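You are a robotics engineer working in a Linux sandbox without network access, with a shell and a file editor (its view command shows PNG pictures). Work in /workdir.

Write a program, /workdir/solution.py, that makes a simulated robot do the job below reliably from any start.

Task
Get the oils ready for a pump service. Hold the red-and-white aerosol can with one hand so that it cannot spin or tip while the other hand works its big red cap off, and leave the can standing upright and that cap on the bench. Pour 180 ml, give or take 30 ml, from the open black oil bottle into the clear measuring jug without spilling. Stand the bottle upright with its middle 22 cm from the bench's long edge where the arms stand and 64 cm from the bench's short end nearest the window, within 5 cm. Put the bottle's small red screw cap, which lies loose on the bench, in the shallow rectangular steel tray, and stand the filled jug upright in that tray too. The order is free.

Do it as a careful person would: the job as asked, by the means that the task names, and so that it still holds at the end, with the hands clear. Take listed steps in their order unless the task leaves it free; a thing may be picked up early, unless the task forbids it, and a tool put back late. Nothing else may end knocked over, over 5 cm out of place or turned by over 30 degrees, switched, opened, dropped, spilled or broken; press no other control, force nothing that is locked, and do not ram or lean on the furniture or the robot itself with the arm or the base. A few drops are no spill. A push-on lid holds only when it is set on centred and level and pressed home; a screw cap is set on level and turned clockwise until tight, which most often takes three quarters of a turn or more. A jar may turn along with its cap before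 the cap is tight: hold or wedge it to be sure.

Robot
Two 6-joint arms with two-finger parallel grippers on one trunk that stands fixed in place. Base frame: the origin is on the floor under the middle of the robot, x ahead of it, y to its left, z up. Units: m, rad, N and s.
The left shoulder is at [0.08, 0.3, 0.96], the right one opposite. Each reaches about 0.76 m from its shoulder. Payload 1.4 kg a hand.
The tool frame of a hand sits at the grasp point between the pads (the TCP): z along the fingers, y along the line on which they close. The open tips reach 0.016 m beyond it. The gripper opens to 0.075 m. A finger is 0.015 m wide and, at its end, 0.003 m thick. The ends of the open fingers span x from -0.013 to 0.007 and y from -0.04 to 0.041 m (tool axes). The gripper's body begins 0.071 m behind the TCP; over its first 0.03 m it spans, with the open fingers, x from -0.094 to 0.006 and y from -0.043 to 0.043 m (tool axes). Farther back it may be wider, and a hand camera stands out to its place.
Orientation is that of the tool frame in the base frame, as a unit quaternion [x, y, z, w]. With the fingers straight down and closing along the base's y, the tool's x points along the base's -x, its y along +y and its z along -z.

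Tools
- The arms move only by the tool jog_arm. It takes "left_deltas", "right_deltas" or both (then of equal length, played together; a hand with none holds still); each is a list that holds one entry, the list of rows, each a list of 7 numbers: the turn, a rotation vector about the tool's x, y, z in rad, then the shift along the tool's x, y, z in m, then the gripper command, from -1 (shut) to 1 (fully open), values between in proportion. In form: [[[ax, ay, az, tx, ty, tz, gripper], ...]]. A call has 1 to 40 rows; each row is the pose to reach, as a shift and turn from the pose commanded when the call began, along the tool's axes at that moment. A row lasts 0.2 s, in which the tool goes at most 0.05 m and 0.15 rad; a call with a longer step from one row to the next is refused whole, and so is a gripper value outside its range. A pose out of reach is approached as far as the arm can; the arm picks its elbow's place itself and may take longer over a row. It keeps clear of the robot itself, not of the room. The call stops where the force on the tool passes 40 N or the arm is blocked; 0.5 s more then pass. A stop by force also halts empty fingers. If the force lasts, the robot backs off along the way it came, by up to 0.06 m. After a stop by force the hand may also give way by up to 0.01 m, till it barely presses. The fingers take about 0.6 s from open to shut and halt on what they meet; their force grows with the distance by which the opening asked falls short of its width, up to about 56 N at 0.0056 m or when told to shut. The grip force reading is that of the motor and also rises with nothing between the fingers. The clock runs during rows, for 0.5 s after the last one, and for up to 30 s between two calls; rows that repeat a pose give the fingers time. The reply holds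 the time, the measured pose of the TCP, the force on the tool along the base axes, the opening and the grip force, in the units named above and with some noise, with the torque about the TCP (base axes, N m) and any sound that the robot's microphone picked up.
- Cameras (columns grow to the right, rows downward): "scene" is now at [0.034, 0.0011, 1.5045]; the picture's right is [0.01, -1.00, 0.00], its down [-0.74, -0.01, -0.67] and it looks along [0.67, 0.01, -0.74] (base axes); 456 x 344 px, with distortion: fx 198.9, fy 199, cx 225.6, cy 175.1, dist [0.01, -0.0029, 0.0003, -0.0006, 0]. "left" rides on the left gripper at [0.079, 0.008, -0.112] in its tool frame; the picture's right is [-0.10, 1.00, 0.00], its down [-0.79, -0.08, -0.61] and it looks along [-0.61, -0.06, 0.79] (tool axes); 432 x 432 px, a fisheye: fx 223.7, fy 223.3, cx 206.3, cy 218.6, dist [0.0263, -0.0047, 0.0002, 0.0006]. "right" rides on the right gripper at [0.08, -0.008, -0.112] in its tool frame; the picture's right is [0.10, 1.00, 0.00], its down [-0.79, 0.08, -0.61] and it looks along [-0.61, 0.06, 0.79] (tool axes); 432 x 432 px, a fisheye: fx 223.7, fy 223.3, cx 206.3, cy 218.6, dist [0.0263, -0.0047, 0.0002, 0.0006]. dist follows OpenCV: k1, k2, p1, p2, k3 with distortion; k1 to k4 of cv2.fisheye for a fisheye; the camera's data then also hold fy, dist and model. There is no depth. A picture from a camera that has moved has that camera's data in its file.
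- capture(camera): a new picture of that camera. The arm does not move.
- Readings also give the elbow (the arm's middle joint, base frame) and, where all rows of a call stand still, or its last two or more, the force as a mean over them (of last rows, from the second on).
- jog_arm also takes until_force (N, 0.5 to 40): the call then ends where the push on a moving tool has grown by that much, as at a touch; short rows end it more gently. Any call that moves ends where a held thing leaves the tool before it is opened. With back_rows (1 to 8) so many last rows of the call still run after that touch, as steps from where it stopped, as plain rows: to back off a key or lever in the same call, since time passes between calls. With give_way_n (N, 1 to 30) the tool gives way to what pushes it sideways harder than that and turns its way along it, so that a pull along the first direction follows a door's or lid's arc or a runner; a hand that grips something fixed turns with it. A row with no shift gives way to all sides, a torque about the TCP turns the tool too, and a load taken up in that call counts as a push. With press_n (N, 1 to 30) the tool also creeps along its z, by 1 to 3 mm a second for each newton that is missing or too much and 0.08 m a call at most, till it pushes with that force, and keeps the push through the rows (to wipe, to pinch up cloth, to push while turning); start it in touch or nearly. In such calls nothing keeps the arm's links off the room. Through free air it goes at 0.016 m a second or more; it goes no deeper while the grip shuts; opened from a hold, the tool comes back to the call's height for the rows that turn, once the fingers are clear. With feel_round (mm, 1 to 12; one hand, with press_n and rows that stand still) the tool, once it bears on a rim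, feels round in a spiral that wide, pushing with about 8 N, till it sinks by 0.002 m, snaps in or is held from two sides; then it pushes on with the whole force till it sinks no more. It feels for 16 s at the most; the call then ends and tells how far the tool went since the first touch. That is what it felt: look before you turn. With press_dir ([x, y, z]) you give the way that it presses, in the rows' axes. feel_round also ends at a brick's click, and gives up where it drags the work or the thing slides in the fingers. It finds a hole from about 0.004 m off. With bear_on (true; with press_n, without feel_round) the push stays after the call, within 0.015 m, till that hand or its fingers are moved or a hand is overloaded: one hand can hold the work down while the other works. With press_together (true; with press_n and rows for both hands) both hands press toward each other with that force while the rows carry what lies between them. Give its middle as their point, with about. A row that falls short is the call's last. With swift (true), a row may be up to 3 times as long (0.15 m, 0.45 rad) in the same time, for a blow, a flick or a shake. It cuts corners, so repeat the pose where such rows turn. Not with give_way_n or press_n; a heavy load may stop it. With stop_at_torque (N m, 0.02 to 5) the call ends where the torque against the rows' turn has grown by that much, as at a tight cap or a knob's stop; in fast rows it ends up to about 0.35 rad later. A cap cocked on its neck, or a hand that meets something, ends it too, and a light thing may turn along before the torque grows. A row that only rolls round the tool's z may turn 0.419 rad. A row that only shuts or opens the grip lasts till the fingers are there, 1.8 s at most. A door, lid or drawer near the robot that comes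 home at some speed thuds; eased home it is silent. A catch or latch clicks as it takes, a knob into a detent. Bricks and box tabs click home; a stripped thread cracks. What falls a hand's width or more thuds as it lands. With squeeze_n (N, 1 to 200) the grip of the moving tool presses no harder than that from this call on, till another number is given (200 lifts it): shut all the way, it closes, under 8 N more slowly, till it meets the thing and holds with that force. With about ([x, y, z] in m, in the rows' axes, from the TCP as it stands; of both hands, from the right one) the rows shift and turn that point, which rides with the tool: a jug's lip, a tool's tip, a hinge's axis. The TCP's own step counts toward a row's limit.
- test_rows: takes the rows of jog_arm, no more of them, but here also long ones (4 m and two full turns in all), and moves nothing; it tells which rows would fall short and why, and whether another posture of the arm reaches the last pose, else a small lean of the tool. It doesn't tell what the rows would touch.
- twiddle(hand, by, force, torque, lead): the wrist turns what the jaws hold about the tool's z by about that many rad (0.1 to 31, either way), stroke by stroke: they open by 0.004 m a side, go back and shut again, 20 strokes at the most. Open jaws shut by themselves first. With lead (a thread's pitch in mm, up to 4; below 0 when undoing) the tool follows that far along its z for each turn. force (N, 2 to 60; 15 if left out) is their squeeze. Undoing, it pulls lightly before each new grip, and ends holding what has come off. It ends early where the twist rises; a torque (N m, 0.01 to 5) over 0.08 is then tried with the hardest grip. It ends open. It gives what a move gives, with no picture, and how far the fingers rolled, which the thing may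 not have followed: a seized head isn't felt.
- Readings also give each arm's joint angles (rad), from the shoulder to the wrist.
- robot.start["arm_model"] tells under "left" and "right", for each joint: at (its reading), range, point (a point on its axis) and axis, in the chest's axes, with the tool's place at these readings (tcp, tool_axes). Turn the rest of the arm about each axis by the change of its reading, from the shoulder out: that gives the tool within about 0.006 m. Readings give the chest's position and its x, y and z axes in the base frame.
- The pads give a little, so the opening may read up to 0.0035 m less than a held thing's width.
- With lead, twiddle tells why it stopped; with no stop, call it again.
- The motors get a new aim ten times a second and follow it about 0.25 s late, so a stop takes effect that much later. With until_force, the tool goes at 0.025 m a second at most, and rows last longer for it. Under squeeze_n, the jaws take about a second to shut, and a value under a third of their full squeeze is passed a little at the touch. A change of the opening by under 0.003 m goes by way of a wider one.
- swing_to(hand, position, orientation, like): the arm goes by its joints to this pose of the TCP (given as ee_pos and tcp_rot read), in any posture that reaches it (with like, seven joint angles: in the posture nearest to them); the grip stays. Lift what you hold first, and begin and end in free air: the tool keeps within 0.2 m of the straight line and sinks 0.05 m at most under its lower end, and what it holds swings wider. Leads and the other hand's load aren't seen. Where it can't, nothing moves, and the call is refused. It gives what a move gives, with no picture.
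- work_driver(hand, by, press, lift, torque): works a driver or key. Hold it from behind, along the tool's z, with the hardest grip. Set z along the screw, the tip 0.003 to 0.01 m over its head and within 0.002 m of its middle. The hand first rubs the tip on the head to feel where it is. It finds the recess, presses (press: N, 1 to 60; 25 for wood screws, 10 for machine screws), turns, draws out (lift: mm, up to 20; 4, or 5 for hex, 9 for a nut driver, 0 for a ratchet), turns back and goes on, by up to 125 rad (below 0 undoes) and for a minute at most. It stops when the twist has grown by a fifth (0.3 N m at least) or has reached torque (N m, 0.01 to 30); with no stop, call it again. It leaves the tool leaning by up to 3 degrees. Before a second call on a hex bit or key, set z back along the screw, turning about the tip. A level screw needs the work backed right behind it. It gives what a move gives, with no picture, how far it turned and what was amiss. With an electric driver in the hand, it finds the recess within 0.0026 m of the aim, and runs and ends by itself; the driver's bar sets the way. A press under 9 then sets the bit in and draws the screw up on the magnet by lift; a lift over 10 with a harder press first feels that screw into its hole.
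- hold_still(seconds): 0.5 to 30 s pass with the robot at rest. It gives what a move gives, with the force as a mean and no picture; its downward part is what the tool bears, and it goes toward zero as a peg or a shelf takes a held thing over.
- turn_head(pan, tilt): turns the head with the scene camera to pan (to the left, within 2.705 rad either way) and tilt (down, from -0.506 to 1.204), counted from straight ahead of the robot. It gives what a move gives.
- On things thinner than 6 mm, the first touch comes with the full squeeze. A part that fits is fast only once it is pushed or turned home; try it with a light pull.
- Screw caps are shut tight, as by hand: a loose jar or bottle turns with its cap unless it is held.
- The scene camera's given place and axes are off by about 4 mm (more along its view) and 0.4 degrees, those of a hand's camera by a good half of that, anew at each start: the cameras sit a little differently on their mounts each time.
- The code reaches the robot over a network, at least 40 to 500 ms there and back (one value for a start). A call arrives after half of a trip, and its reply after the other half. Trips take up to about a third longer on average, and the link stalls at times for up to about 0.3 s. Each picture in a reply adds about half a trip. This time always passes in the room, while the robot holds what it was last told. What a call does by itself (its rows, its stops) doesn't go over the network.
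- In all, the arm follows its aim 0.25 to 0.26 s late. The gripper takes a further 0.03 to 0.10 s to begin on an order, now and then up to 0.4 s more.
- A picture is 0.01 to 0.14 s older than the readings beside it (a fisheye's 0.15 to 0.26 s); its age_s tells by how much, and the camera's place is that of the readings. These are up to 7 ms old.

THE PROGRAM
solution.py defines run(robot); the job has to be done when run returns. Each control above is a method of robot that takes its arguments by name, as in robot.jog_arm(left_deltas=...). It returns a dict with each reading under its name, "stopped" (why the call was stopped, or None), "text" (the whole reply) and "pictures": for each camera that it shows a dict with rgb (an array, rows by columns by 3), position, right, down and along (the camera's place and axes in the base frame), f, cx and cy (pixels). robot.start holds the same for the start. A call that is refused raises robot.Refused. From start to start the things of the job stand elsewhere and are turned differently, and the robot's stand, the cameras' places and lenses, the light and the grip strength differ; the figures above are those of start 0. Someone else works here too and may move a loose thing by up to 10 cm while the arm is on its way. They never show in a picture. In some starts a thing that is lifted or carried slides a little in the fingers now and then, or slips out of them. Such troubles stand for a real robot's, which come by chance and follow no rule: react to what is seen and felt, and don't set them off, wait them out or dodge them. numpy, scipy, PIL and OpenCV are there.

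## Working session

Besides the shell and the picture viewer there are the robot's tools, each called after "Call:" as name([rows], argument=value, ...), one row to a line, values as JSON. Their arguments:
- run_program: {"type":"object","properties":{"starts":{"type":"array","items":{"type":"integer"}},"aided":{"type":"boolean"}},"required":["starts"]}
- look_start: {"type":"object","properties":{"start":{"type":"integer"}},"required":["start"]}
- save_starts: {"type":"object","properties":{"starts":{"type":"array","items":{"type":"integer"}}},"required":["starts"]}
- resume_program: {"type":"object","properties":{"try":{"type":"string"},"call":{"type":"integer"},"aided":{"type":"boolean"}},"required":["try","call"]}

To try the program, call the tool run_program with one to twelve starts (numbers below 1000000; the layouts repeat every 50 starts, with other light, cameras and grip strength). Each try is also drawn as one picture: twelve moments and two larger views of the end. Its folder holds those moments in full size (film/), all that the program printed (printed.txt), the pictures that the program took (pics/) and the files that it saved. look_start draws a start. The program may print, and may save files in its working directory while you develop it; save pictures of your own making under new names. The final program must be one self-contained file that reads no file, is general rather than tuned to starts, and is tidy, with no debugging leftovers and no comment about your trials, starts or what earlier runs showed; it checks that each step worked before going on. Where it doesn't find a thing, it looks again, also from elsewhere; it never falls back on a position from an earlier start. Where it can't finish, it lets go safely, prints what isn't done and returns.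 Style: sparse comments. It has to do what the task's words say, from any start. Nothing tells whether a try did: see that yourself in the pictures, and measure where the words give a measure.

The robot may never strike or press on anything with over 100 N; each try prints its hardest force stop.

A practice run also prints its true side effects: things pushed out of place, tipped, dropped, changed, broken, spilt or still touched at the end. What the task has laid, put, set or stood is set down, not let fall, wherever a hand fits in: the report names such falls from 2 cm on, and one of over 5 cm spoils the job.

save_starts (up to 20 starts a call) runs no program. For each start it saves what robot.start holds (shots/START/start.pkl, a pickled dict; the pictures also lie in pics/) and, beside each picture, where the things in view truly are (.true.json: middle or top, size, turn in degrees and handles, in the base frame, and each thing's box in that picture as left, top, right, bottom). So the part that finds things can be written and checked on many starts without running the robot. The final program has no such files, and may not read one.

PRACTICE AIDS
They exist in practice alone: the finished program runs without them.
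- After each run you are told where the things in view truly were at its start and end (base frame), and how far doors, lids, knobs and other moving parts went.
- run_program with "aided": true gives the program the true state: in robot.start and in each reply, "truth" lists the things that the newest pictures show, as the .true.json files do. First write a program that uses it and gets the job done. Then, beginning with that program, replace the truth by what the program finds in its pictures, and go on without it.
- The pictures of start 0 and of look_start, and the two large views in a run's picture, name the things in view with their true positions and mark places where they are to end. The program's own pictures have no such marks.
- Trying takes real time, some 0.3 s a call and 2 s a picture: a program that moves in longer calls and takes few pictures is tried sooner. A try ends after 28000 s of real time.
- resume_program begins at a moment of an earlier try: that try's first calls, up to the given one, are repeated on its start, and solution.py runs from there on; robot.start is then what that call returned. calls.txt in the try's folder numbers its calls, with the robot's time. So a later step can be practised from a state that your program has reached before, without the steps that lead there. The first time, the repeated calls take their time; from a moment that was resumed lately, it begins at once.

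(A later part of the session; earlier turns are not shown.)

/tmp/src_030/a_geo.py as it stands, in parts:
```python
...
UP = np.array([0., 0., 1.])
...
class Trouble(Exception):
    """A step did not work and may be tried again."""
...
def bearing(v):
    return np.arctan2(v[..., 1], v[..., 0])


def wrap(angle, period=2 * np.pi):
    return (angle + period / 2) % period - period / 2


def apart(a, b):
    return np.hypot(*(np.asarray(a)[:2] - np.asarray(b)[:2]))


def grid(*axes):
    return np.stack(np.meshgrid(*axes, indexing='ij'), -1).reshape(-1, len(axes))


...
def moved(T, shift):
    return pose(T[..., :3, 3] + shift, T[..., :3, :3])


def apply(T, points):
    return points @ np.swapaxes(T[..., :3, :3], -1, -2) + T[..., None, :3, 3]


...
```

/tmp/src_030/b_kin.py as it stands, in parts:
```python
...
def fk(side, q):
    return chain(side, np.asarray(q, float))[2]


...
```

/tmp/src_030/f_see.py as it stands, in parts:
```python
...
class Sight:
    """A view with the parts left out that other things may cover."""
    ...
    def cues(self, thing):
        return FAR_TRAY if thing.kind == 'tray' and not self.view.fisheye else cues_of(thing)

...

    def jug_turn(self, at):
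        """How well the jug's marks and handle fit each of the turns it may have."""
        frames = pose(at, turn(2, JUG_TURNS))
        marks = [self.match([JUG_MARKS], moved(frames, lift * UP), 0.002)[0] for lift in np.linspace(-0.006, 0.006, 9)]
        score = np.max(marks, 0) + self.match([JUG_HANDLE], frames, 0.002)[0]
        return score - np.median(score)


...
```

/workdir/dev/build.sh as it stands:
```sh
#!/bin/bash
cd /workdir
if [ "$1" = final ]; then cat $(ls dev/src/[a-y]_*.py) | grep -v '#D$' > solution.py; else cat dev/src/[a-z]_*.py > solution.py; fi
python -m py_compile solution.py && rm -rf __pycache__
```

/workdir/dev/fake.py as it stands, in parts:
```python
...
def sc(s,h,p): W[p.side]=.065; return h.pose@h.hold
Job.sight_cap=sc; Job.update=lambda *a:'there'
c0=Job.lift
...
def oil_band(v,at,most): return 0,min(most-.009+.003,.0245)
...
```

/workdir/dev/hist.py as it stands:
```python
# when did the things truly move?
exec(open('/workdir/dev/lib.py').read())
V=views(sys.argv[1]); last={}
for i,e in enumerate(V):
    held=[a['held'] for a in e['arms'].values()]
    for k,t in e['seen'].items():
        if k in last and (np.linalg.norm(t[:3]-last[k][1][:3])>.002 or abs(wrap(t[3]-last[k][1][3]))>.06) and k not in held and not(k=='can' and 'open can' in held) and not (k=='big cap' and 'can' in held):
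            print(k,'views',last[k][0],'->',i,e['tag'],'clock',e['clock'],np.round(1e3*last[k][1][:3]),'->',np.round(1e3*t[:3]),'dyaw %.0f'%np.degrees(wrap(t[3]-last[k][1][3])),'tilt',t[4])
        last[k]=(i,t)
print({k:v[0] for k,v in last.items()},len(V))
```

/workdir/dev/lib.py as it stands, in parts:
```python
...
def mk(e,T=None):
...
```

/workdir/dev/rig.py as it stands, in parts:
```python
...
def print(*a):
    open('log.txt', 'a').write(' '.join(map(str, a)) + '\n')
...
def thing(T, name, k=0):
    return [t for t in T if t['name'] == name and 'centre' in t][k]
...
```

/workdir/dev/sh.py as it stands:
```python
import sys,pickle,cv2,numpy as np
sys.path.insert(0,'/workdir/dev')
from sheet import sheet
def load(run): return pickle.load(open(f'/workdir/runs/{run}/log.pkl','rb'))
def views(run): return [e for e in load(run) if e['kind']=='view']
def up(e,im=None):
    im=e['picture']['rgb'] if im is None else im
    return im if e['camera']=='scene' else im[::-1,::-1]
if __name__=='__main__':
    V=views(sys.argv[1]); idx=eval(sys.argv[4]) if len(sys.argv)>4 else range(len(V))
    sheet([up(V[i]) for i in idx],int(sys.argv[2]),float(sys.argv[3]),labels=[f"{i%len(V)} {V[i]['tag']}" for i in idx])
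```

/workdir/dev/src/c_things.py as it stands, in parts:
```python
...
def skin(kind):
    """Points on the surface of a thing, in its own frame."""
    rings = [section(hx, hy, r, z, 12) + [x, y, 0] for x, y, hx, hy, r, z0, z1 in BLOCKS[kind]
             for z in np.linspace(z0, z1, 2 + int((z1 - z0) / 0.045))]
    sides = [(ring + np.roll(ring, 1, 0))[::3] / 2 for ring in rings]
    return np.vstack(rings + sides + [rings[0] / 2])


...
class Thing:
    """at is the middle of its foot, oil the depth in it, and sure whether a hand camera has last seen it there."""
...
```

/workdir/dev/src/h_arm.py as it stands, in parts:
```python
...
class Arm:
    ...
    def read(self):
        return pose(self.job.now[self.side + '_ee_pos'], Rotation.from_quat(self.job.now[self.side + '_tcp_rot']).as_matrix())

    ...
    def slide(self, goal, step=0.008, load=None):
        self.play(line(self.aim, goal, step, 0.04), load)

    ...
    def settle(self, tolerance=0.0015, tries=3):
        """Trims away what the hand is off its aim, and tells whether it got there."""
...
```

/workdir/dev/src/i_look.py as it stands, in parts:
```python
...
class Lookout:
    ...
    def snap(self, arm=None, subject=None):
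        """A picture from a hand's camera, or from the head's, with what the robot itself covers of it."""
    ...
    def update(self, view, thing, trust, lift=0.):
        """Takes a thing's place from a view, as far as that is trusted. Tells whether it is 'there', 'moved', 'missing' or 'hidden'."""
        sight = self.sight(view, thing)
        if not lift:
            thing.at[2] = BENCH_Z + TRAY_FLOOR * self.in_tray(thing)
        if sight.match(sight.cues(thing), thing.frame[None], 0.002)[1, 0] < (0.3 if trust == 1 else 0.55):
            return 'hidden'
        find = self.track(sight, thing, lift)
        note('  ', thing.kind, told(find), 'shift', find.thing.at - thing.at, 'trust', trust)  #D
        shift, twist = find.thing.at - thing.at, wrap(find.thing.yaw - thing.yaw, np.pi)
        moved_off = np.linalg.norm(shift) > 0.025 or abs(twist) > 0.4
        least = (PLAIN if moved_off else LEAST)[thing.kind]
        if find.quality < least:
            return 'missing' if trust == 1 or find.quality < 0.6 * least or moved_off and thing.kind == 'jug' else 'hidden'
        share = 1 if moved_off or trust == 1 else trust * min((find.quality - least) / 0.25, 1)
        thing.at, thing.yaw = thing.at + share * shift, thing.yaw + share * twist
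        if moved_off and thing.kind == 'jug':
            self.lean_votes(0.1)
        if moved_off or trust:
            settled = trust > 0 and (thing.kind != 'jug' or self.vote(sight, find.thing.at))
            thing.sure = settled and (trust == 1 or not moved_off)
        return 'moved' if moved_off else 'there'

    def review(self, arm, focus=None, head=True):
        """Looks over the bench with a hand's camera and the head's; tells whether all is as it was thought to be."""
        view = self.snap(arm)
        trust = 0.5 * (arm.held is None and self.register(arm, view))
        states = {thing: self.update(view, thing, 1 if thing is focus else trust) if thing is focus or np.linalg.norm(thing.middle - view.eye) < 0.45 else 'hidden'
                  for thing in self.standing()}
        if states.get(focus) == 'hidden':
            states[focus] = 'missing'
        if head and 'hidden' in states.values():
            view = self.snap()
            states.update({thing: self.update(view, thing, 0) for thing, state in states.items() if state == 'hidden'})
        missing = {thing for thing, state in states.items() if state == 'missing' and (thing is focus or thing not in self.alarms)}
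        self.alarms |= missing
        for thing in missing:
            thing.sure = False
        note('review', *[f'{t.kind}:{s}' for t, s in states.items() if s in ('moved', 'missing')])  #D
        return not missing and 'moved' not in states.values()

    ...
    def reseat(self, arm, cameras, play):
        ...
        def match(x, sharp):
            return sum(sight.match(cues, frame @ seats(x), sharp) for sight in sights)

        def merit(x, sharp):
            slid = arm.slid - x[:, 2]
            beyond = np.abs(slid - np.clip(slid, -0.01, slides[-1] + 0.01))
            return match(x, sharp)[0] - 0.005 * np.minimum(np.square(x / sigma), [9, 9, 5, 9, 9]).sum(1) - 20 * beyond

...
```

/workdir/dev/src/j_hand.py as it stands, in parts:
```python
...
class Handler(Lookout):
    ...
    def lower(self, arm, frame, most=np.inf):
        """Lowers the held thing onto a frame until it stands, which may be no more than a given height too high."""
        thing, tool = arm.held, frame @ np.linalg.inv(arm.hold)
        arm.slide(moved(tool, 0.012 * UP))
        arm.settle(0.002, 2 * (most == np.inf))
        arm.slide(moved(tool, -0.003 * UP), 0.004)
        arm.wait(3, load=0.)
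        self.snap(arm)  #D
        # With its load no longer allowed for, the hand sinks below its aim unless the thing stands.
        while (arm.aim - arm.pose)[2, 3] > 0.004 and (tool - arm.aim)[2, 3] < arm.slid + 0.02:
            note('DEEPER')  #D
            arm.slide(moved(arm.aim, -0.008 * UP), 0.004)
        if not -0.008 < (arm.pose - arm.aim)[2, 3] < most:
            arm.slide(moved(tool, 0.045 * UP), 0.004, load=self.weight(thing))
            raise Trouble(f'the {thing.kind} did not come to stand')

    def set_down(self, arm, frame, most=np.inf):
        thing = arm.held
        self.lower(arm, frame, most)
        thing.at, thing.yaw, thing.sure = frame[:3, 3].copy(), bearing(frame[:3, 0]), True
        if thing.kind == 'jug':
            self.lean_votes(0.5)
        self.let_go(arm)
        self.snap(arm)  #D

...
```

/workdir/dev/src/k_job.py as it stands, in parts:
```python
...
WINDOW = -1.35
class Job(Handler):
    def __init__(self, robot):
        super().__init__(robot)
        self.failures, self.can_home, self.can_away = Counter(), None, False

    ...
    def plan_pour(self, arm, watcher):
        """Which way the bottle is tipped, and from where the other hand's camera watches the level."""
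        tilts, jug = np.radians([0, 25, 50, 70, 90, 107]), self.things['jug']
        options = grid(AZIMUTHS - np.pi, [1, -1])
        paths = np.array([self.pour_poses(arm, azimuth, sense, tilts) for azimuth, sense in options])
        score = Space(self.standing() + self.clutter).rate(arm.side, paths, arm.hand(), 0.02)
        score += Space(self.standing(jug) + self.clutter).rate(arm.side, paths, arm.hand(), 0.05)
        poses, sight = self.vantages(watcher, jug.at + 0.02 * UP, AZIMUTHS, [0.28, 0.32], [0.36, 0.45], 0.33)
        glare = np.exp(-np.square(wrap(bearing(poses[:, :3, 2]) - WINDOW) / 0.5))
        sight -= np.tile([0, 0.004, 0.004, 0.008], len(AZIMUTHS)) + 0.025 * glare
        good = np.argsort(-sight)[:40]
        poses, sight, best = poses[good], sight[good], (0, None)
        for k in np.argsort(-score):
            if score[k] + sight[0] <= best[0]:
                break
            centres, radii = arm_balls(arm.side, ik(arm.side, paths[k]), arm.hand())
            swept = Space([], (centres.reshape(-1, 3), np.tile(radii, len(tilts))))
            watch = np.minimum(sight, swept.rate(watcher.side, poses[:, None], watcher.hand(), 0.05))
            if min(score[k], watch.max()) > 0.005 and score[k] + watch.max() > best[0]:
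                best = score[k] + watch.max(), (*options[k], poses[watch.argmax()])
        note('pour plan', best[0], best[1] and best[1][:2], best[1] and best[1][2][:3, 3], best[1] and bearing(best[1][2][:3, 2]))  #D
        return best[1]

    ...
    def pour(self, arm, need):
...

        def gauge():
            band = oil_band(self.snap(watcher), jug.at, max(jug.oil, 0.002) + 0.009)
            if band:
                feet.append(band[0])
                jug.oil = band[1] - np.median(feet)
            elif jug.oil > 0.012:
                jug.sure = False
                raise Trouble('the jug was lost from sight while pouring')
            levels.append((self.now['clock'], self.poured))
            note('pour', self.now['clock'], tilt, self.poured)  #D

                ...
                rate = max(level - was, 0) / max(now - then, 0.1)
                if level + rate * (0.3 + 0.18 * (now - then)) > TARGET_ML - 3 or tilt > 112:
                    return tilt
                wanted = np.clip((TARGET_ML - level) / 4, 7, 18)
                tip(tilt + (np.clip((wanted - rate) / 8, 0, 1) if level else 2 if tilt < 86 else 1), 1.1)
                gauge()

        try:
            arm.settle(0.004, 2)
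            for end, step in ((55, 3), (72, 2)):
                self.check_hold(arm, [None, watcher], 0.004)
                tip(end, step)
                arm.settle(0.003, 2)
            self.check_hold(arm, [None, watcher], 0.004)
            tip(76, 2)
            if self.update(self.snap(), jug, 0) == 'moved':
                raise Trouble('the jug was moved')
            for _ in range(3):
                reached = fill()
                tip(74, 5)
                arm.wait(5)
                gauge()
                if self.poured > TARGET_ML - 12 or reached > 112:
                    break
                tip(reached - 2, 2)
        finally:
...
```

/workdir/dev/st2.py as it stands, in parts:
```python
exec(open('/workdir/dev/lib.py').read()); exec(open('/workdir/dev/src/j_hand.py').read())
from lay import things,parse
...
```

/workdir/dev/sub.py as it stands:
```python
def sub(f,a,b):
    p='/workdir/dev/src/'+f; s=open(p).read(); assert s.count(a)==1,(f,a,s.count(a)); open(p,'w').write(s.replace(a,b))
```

```bash
cd /workdir; export OMP_NUM_THREADS=1 OPENBLAS_NUM_THREADS=1; rm -rf /tmp/src_031; cp -r dev/src /tmp/src_031; python - <<'EOF'
import sys; sys.path.insert(0,'dev')
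from sub import sub
# 5: the bottle's own hand cannot tell how far it has slid
sub('i_look.py', """            self.snap(arm)  #D
            return False
        sights =""", """            self.snap(arm)  #D
            return False
        elif thing.kind == 'bottle' and None not in cameras:
            cameras = cameras + [None]
        sights =""")
sub('i_look.py', "[9, 9, 5, 9, 9]", "[9, 9, 7, 9, 9]")
# 2
sub('i_look.py', """        share = 1 if moved_off""", """        if moved_off and not trust and thing in self.alarms:
            return 'hidden'
        share = 1 if moved_off""")
sub('i_look.py', """        self.alarms |= missing
""", """        self.alarms |= missing | {thing for thing, state in states.items() if state == 'moved'}
""")
# 3
sub('j_hand.py', """        self.lower(arm, frame, most)
        thing.at""", """        self.lower(arm, frame, most)
        strain = (arm.pose - arm.aim)[2, 3]
        if strain > 0.006:
            arm.slide(moved(arm.aim, (strain - 0.003) * UP), 0.004)
        thing.at""")
# 1
sub('f_see.py', """    def jug_turn(self, at):""", """    def bears_out(self, thing):
        \"\"\"A quick test that a thing fits at its place, and no better anywhere that it may have been moved to.\"\"\"
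        def best(steps):
            score, share = self.match(self.cues(thing), moved(thing.frame, steps), 0.002)
            return (score / np.maximum(share, 0.4)).max()

        near, steps = best(grid(*[np.linspace(-0.009, 0.009, 5)] * 2, [-0.003, 0, 0.003])), grid(*[np.arange(-0.11, 0.11, 0.006)] * 2, [0])
        return near > 0.36 or near > max(0.19, best(steps[np.abs(np.linalg.norm(steps, axis=1) - 0.07) < 0.04]) - 0.03)

    def jug_turn(self, at):""")
EOF
cat > dev/jugchk.py <<'EOF'
exec(open('/workdir/dev/lib.py').read())
for run in sys.argv[1:]:
    V=views(run); out=[]; n=0; dts=[]
    for i,e in enumerate(V[:150]):
        if e['camera']!='left' or not(e['tag'] in('fill.gauge','pour.gauge','gauge.watch') or e['tag']=='check_hold.reseat' and e['arms']['right']['held']=='bottle'): continue
        n+=1
        if n>50: continue
        v=mk(e); kind,at,yaw,oil=e['things']['jug']; jug=Thing('jug',at,yaw,oil)
        a=e['arms']['right']; v.covers.append(apply(fk('right',a['q'])@a['hold'],skin('bottle')))
        t0=time.process_time(); s=Sight(v,v.covers); ok=s.bears_out(jug); dts.append(time.process_time()-t0)
        out.append(('.' if dts[-1]<.12 else 'o') if ok else 'X')
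    print(run[4:],'%.2f %.2f'%(min(dts,default=0),max(dts,default=0)),''.join(out),flush=True)
EOF
(python dev/jugchk.py $(ls runs | grep -E '^(029|031)') > /tmp/a.txt &  python dev/jugchk.py $(ls runs | grep -E '^(030|022|017)') > /tmp/b.txt; wait); cat /tmp/a.txt /tmp/b.txt
```

```text
start21 0.07 0.22 ..............o........
start34 0.05 0.21 ooooooooooooooo............
start4 0.05 0.10 ........................
start63 0.05 0.15 ............oo.............
start1 0.05 0.16 ooo.oo......oooo...........
start12 0.06 0.16 ............ooo...........
start21 0.04 0.16 ..............oo........
start23 0.04 0.08 ........................
start36 0.05 0.19 o...........ooo..........
start4 0.05 0.17 XXXXXXXXXXXXXXXXXXXXoXXXXXXXXXXXXXXXX...........oo
start55 0.07 0.19 ...............o............
start59 0.05 0.17 ..............o.........
start21 0.05 0.20 .............o..............o.....................
start36 0.06 0.18 .............oo..........
start4 0.00 0.00 
start21 0.04 0.23 XXoooooooooooooo.o...........
start36 0.04 0.17 o...........o................
start4 0.05 0.07 ........................
start16 0.04 0.19 ............oo.........
start23 0.04 0.14 .............oo.........
start27 0.07 0.20 ...............o...........
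start59 0.07 0.19 ..............o..........
start74 0.04 0.18 ..............oo......
start81 0.05 0.18 o............ooo.o..........
start88 0.07 0.08 ...........................
start9 0.05 0.15 ..............o..........
```

```bash
cd /workdir; export OMP_NUM_THREADS=1 OPENBLAS_NUM_THREADS=1; cat > /tmp/t.py <<'EOF'
exec(open('/workdir/dev/lib.py').read())
for run in ['022_start21','029_start34']:
  V=views(run); n=0
  for i,e in enumerate(V[:150]):
    if e['camera']!='left' or not(e['tag'] in('fill.gauge','pour.gauge') or e['tag']=='check_hold.reseat' and e['arms']['right']['held']=='bottle'): continue
    n+=1
    if n>5: break
    v=mk(e); kind,at,yaw,oil=e['things']['jug']; jug=Thing('jug',at,yaw,oil)
    a=e['arms']['right']; v.covers.append(apply(fk('right',a['q'])@a['hold'],skin('bottle')))
    s=Sight(v,v.covers); cues=s.cues(jug)
    q=lambda st:(lambda m:(m[0]/np.maximum(m[1],.4)).max())(s.match(cues,moved(jug.frame,st),.002))
    steps=grid(*[np.arange(-0.11, 0.11, 0.006)] * 2, [0])
    print(run,i,e['tag'],e['clock'],1e3*(at-e['truth']['jug'][:3])[:2],q(grid(*[np.linspace(-0.009, 0.009, 5)] * 2, [-0.003, 0, 0.003])),q(grid(*[np.linspace(-0.009, 0.009, 7)] * 2, [-0.003, 0, 0.003])),q(grid(*[np.linspace(-0.015, 0.015, 11)] * 2, [-0.003, 0, 0.003])),q(steps[np.abs(np.linalg.norm(steps, axis=1) - 0.07) < 0.04]))
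EOF
python /tmp/t.py; python dev/ov.py 022_start21 2 1 "[59,61]" things >/dev/null 2>&1
```

```text
022_start21 65 check_hold.reseat 472.3 [-11.3   4.9] 0.23218807572701305 0.23218807572701305 0.24159226183888224 0.4222616321264256
022_start21 67 check_hold.reseat 480.8 [-11.3   4.9] 0.11809262781280502 0.11809262781280502 0.11809262781280502 0.48521995277603325
022_start21 71 check_hold.reseat 526.2 [-2.7  4.2] 0.27498126057779626 0.28983965040927756 0.28983965040927756 0.23544585930327666
022_start21 73 check_hold.reseat 533.4 [-2.7  4.2] 0.2926784056603058 0.31058226808624245 0.31058226808624245 0.2675465951634714
022_start21 75 check_hold.reseat 537.5 [-2.7  4.2] 0.2754094500683494 0.2981407282212484 0.2981407282212484 0.25720514307833076
029_start34 50 check_hold.reseat 344.6 [-6.3  7.9] 0.2892305598598192 0.29579005568635375 0.29579005568635375 0.2564144146849399
029_start34 52 check_hold.reseat 353.9 [-6.3  7.9] 0.3318333059078684 0.3395057299185445 0.3395057299185445 0.23853142344397374
029_start34 54 check_hold.reseat 359.0 [-6.3  7.9] 0.341159614851044 0.34212442827480377 0.34212442827480377 0.28536464596742556
029_start34 56 fill.gauge 361.7 [-6.3  7.9] 0.33268556061799415 0.33268556061799415 0.33268556061799415 0.29116326253221186
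029_start34 57 fill.gauge 363.2 [-6.3  7.9] 0.329831630268817 0.3343186130476241 0.3343186130476241 0.27739178201952
```

```bash
cd /workdir; export OMP_NUM_THREADS=1 OPENBLAS_NUM_THREADS=1; python dev/ov.py 022_start21 3 1 "[65,67,71]" things >/dev/null 2>&1; python dev/hist.py 022_start21 | head -20; grep -n -A12 "^view 62 " runs/022_start21/log.txt | grep -v '  ~' | cut -c1-150; grep -E "TROUBLE" runs/022_start21/log.txt
```

```text
can views 37 -> 38 place.set_down clock 307.6 [ 396. -127.  862.] -> [ 397. -125.  861.] dyaw 0 tilt 0.0
jug views 63 -> 64 check_hold.reseat clock 472.3 [500.  76. 852.] -> [513.  68. 852.] dyaw -2 tilt 0.0
small cap views 63 -> 64 check_hold.reseat clock 472.3 [352. 303. 792.] -> [362. 282. 792.] dyaw 5 tilt 0.0
tray views 63 -> 64 check_hold.reseat clock 472.3 [405. 269. 791.] -> [419. 251. 791.] dyaw 4 tilt 0.0
jug views 119 -> 120 place.set_down clock 694.6 [444. 241. 857.] -> [441. 242. 854.] dyaw 1 tilt 0.0
{'can': 125, 'bottle': 125, 'jug': 125, 'small cap': 125, 'tray': 125, 'big cap': 125} 126
421:view 62 left line_up.review (bottle [2.6 -8.9 -11.1] tilt 2)
422-   match 0.3628
423-register [0.9 2.7 -2.5 -0.1 -0.3 0.2]
424-   jug 0.42/0.84<2 -3 1 -1d> shift [1.5 -5.1 0.0] trust 1
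425-   far 0.37/0.83<-6 -2 0>
426-   big cap 0.37/0.83<-6 -2 0> shift [-2.7 -4.6 0.0] trust 0.5
427-view 63 scene line_up.review (bottle [2.6 -8.8 -11.1] tilt 2)
428-   far 0.23/0.66<-3 1 0>
429-   open can 0.23/0.66<-3 1 0> shift [-0.8 -4.6 0.0] trust 0
430-review
TROUBLE the right arm was stopped: stopped (left hand): the arm was blocked (hand on something outside); the commanded pose is now the measured one (attempt fill_jug pour settle wait play swing heed)
```

View /workdir/v/a.png

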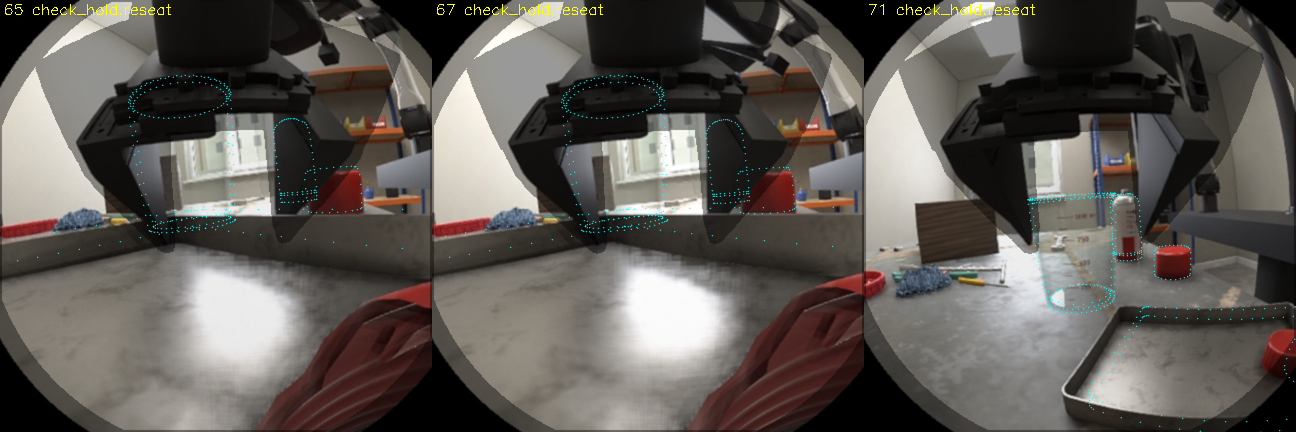

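```bash
cd /workdir; export OMP_NUM_THREADS=1 OPENBLAS_NUM_THREADS=1; python - <<'EOF'
import sys; sys.path.insert(0,'dev')
from sub import sub
sub('k_job.py', "self.failures, self.can_home, self.can_away = Counter(), None, False", "self.failures, self.blind_spots = Counter(), []\n        self.can_home, self.can_away = None, False")
sub('k_job.py', """        glare = np.exp(-np.square(wrap(bearing(poses[:, :3, 2]) - WINDOW) / 0.5))
""", """        poor = [WINDOW] + [azimuth for at, azimuth in self.blind_spots if apart(at, jug.at) < 0.02]
        glare = np.exp(-np.square(wrap(bearing(poses[:, None, :3, 2]) - poor) / 0.5)).max(1)
""")
sub('k_job.py', """        def gauge():
            band = oil_band(self.snap(watcher), jug.at,""", """        def watch():
            view = self.snap(watcher)
            if not Sight(view, view.covers).bears_out(jug):
                jug.sure = False
                self.blind_spots.append((jug.at.copy(), bearing(watcher.aim[:3, 2])))
                raise Trouble('the jug is not where it was seen')
            return view

        def gauge():
            band = oil_band(watch(), jug.at,""")
sub('k_job.py', """            arm.settle(0.004, 2)
            for end, step""", """            arm.settle(0.004, 2)
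            watch()
            for end, step""")
sub('k_job.py', """            if self.update(self.snap(), jug, 0) == 'moved':
                raise Trouble('the jug was moved')
""", "")
EOF
sed -i "s/^Job.sight_cap=sc;/Sight.bears_out=lambda *a:True\nJob.sight_cap=sc;/" dev/fake.py; dev/build.sh; (python dev/fake.py "[0,4,14,36]" a q & python dev/fake.py "[52,55,59,74]" b q; wait)
```

```text
52 ok can21 tleN21 jug57 cUFbj 10s
55 ok can21 tleN21 jug57 cUFbj 12s
0 ok+y tleN21 jug57 can21 cUFbjU 25s
4 ok+y+r can89 jug57 cUFbcj 13s
59 ok+y tleN21 jug57 can21 cUFbjU 21s
14 ok can21 tleN21 jug57 cUFbj 11s
74 ok+y jug57 can21 cUFbcjU 10s
36 ok+y(0.62) jug57 can21 cUFbjU 12s
```

```bash
cd /workdir; dev/build.sh; grep -c "bears_out" solution.py; grep -n "blind_spots\|strain" solution.py | cut -c1-140
```

```text
2
1599:        strain = (arm.pose - arm.aim)[2, 3]
1600:        if strain > 0.006:
1601:            arm.slide(moved(arm.aim, (strain - 0.003) * UP), 0.004)
1652:        self.failures, self.blind_spots = Counter(), []
1836:        poor = [WINDOW] + [azimuth for at, azimuth in self.blind_spots if apart(at, jug.at) < 0.02]
1896:                self.blind_spots.append((jug.at.copy(), bearing(watcher.aim[:3, 2])))
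```

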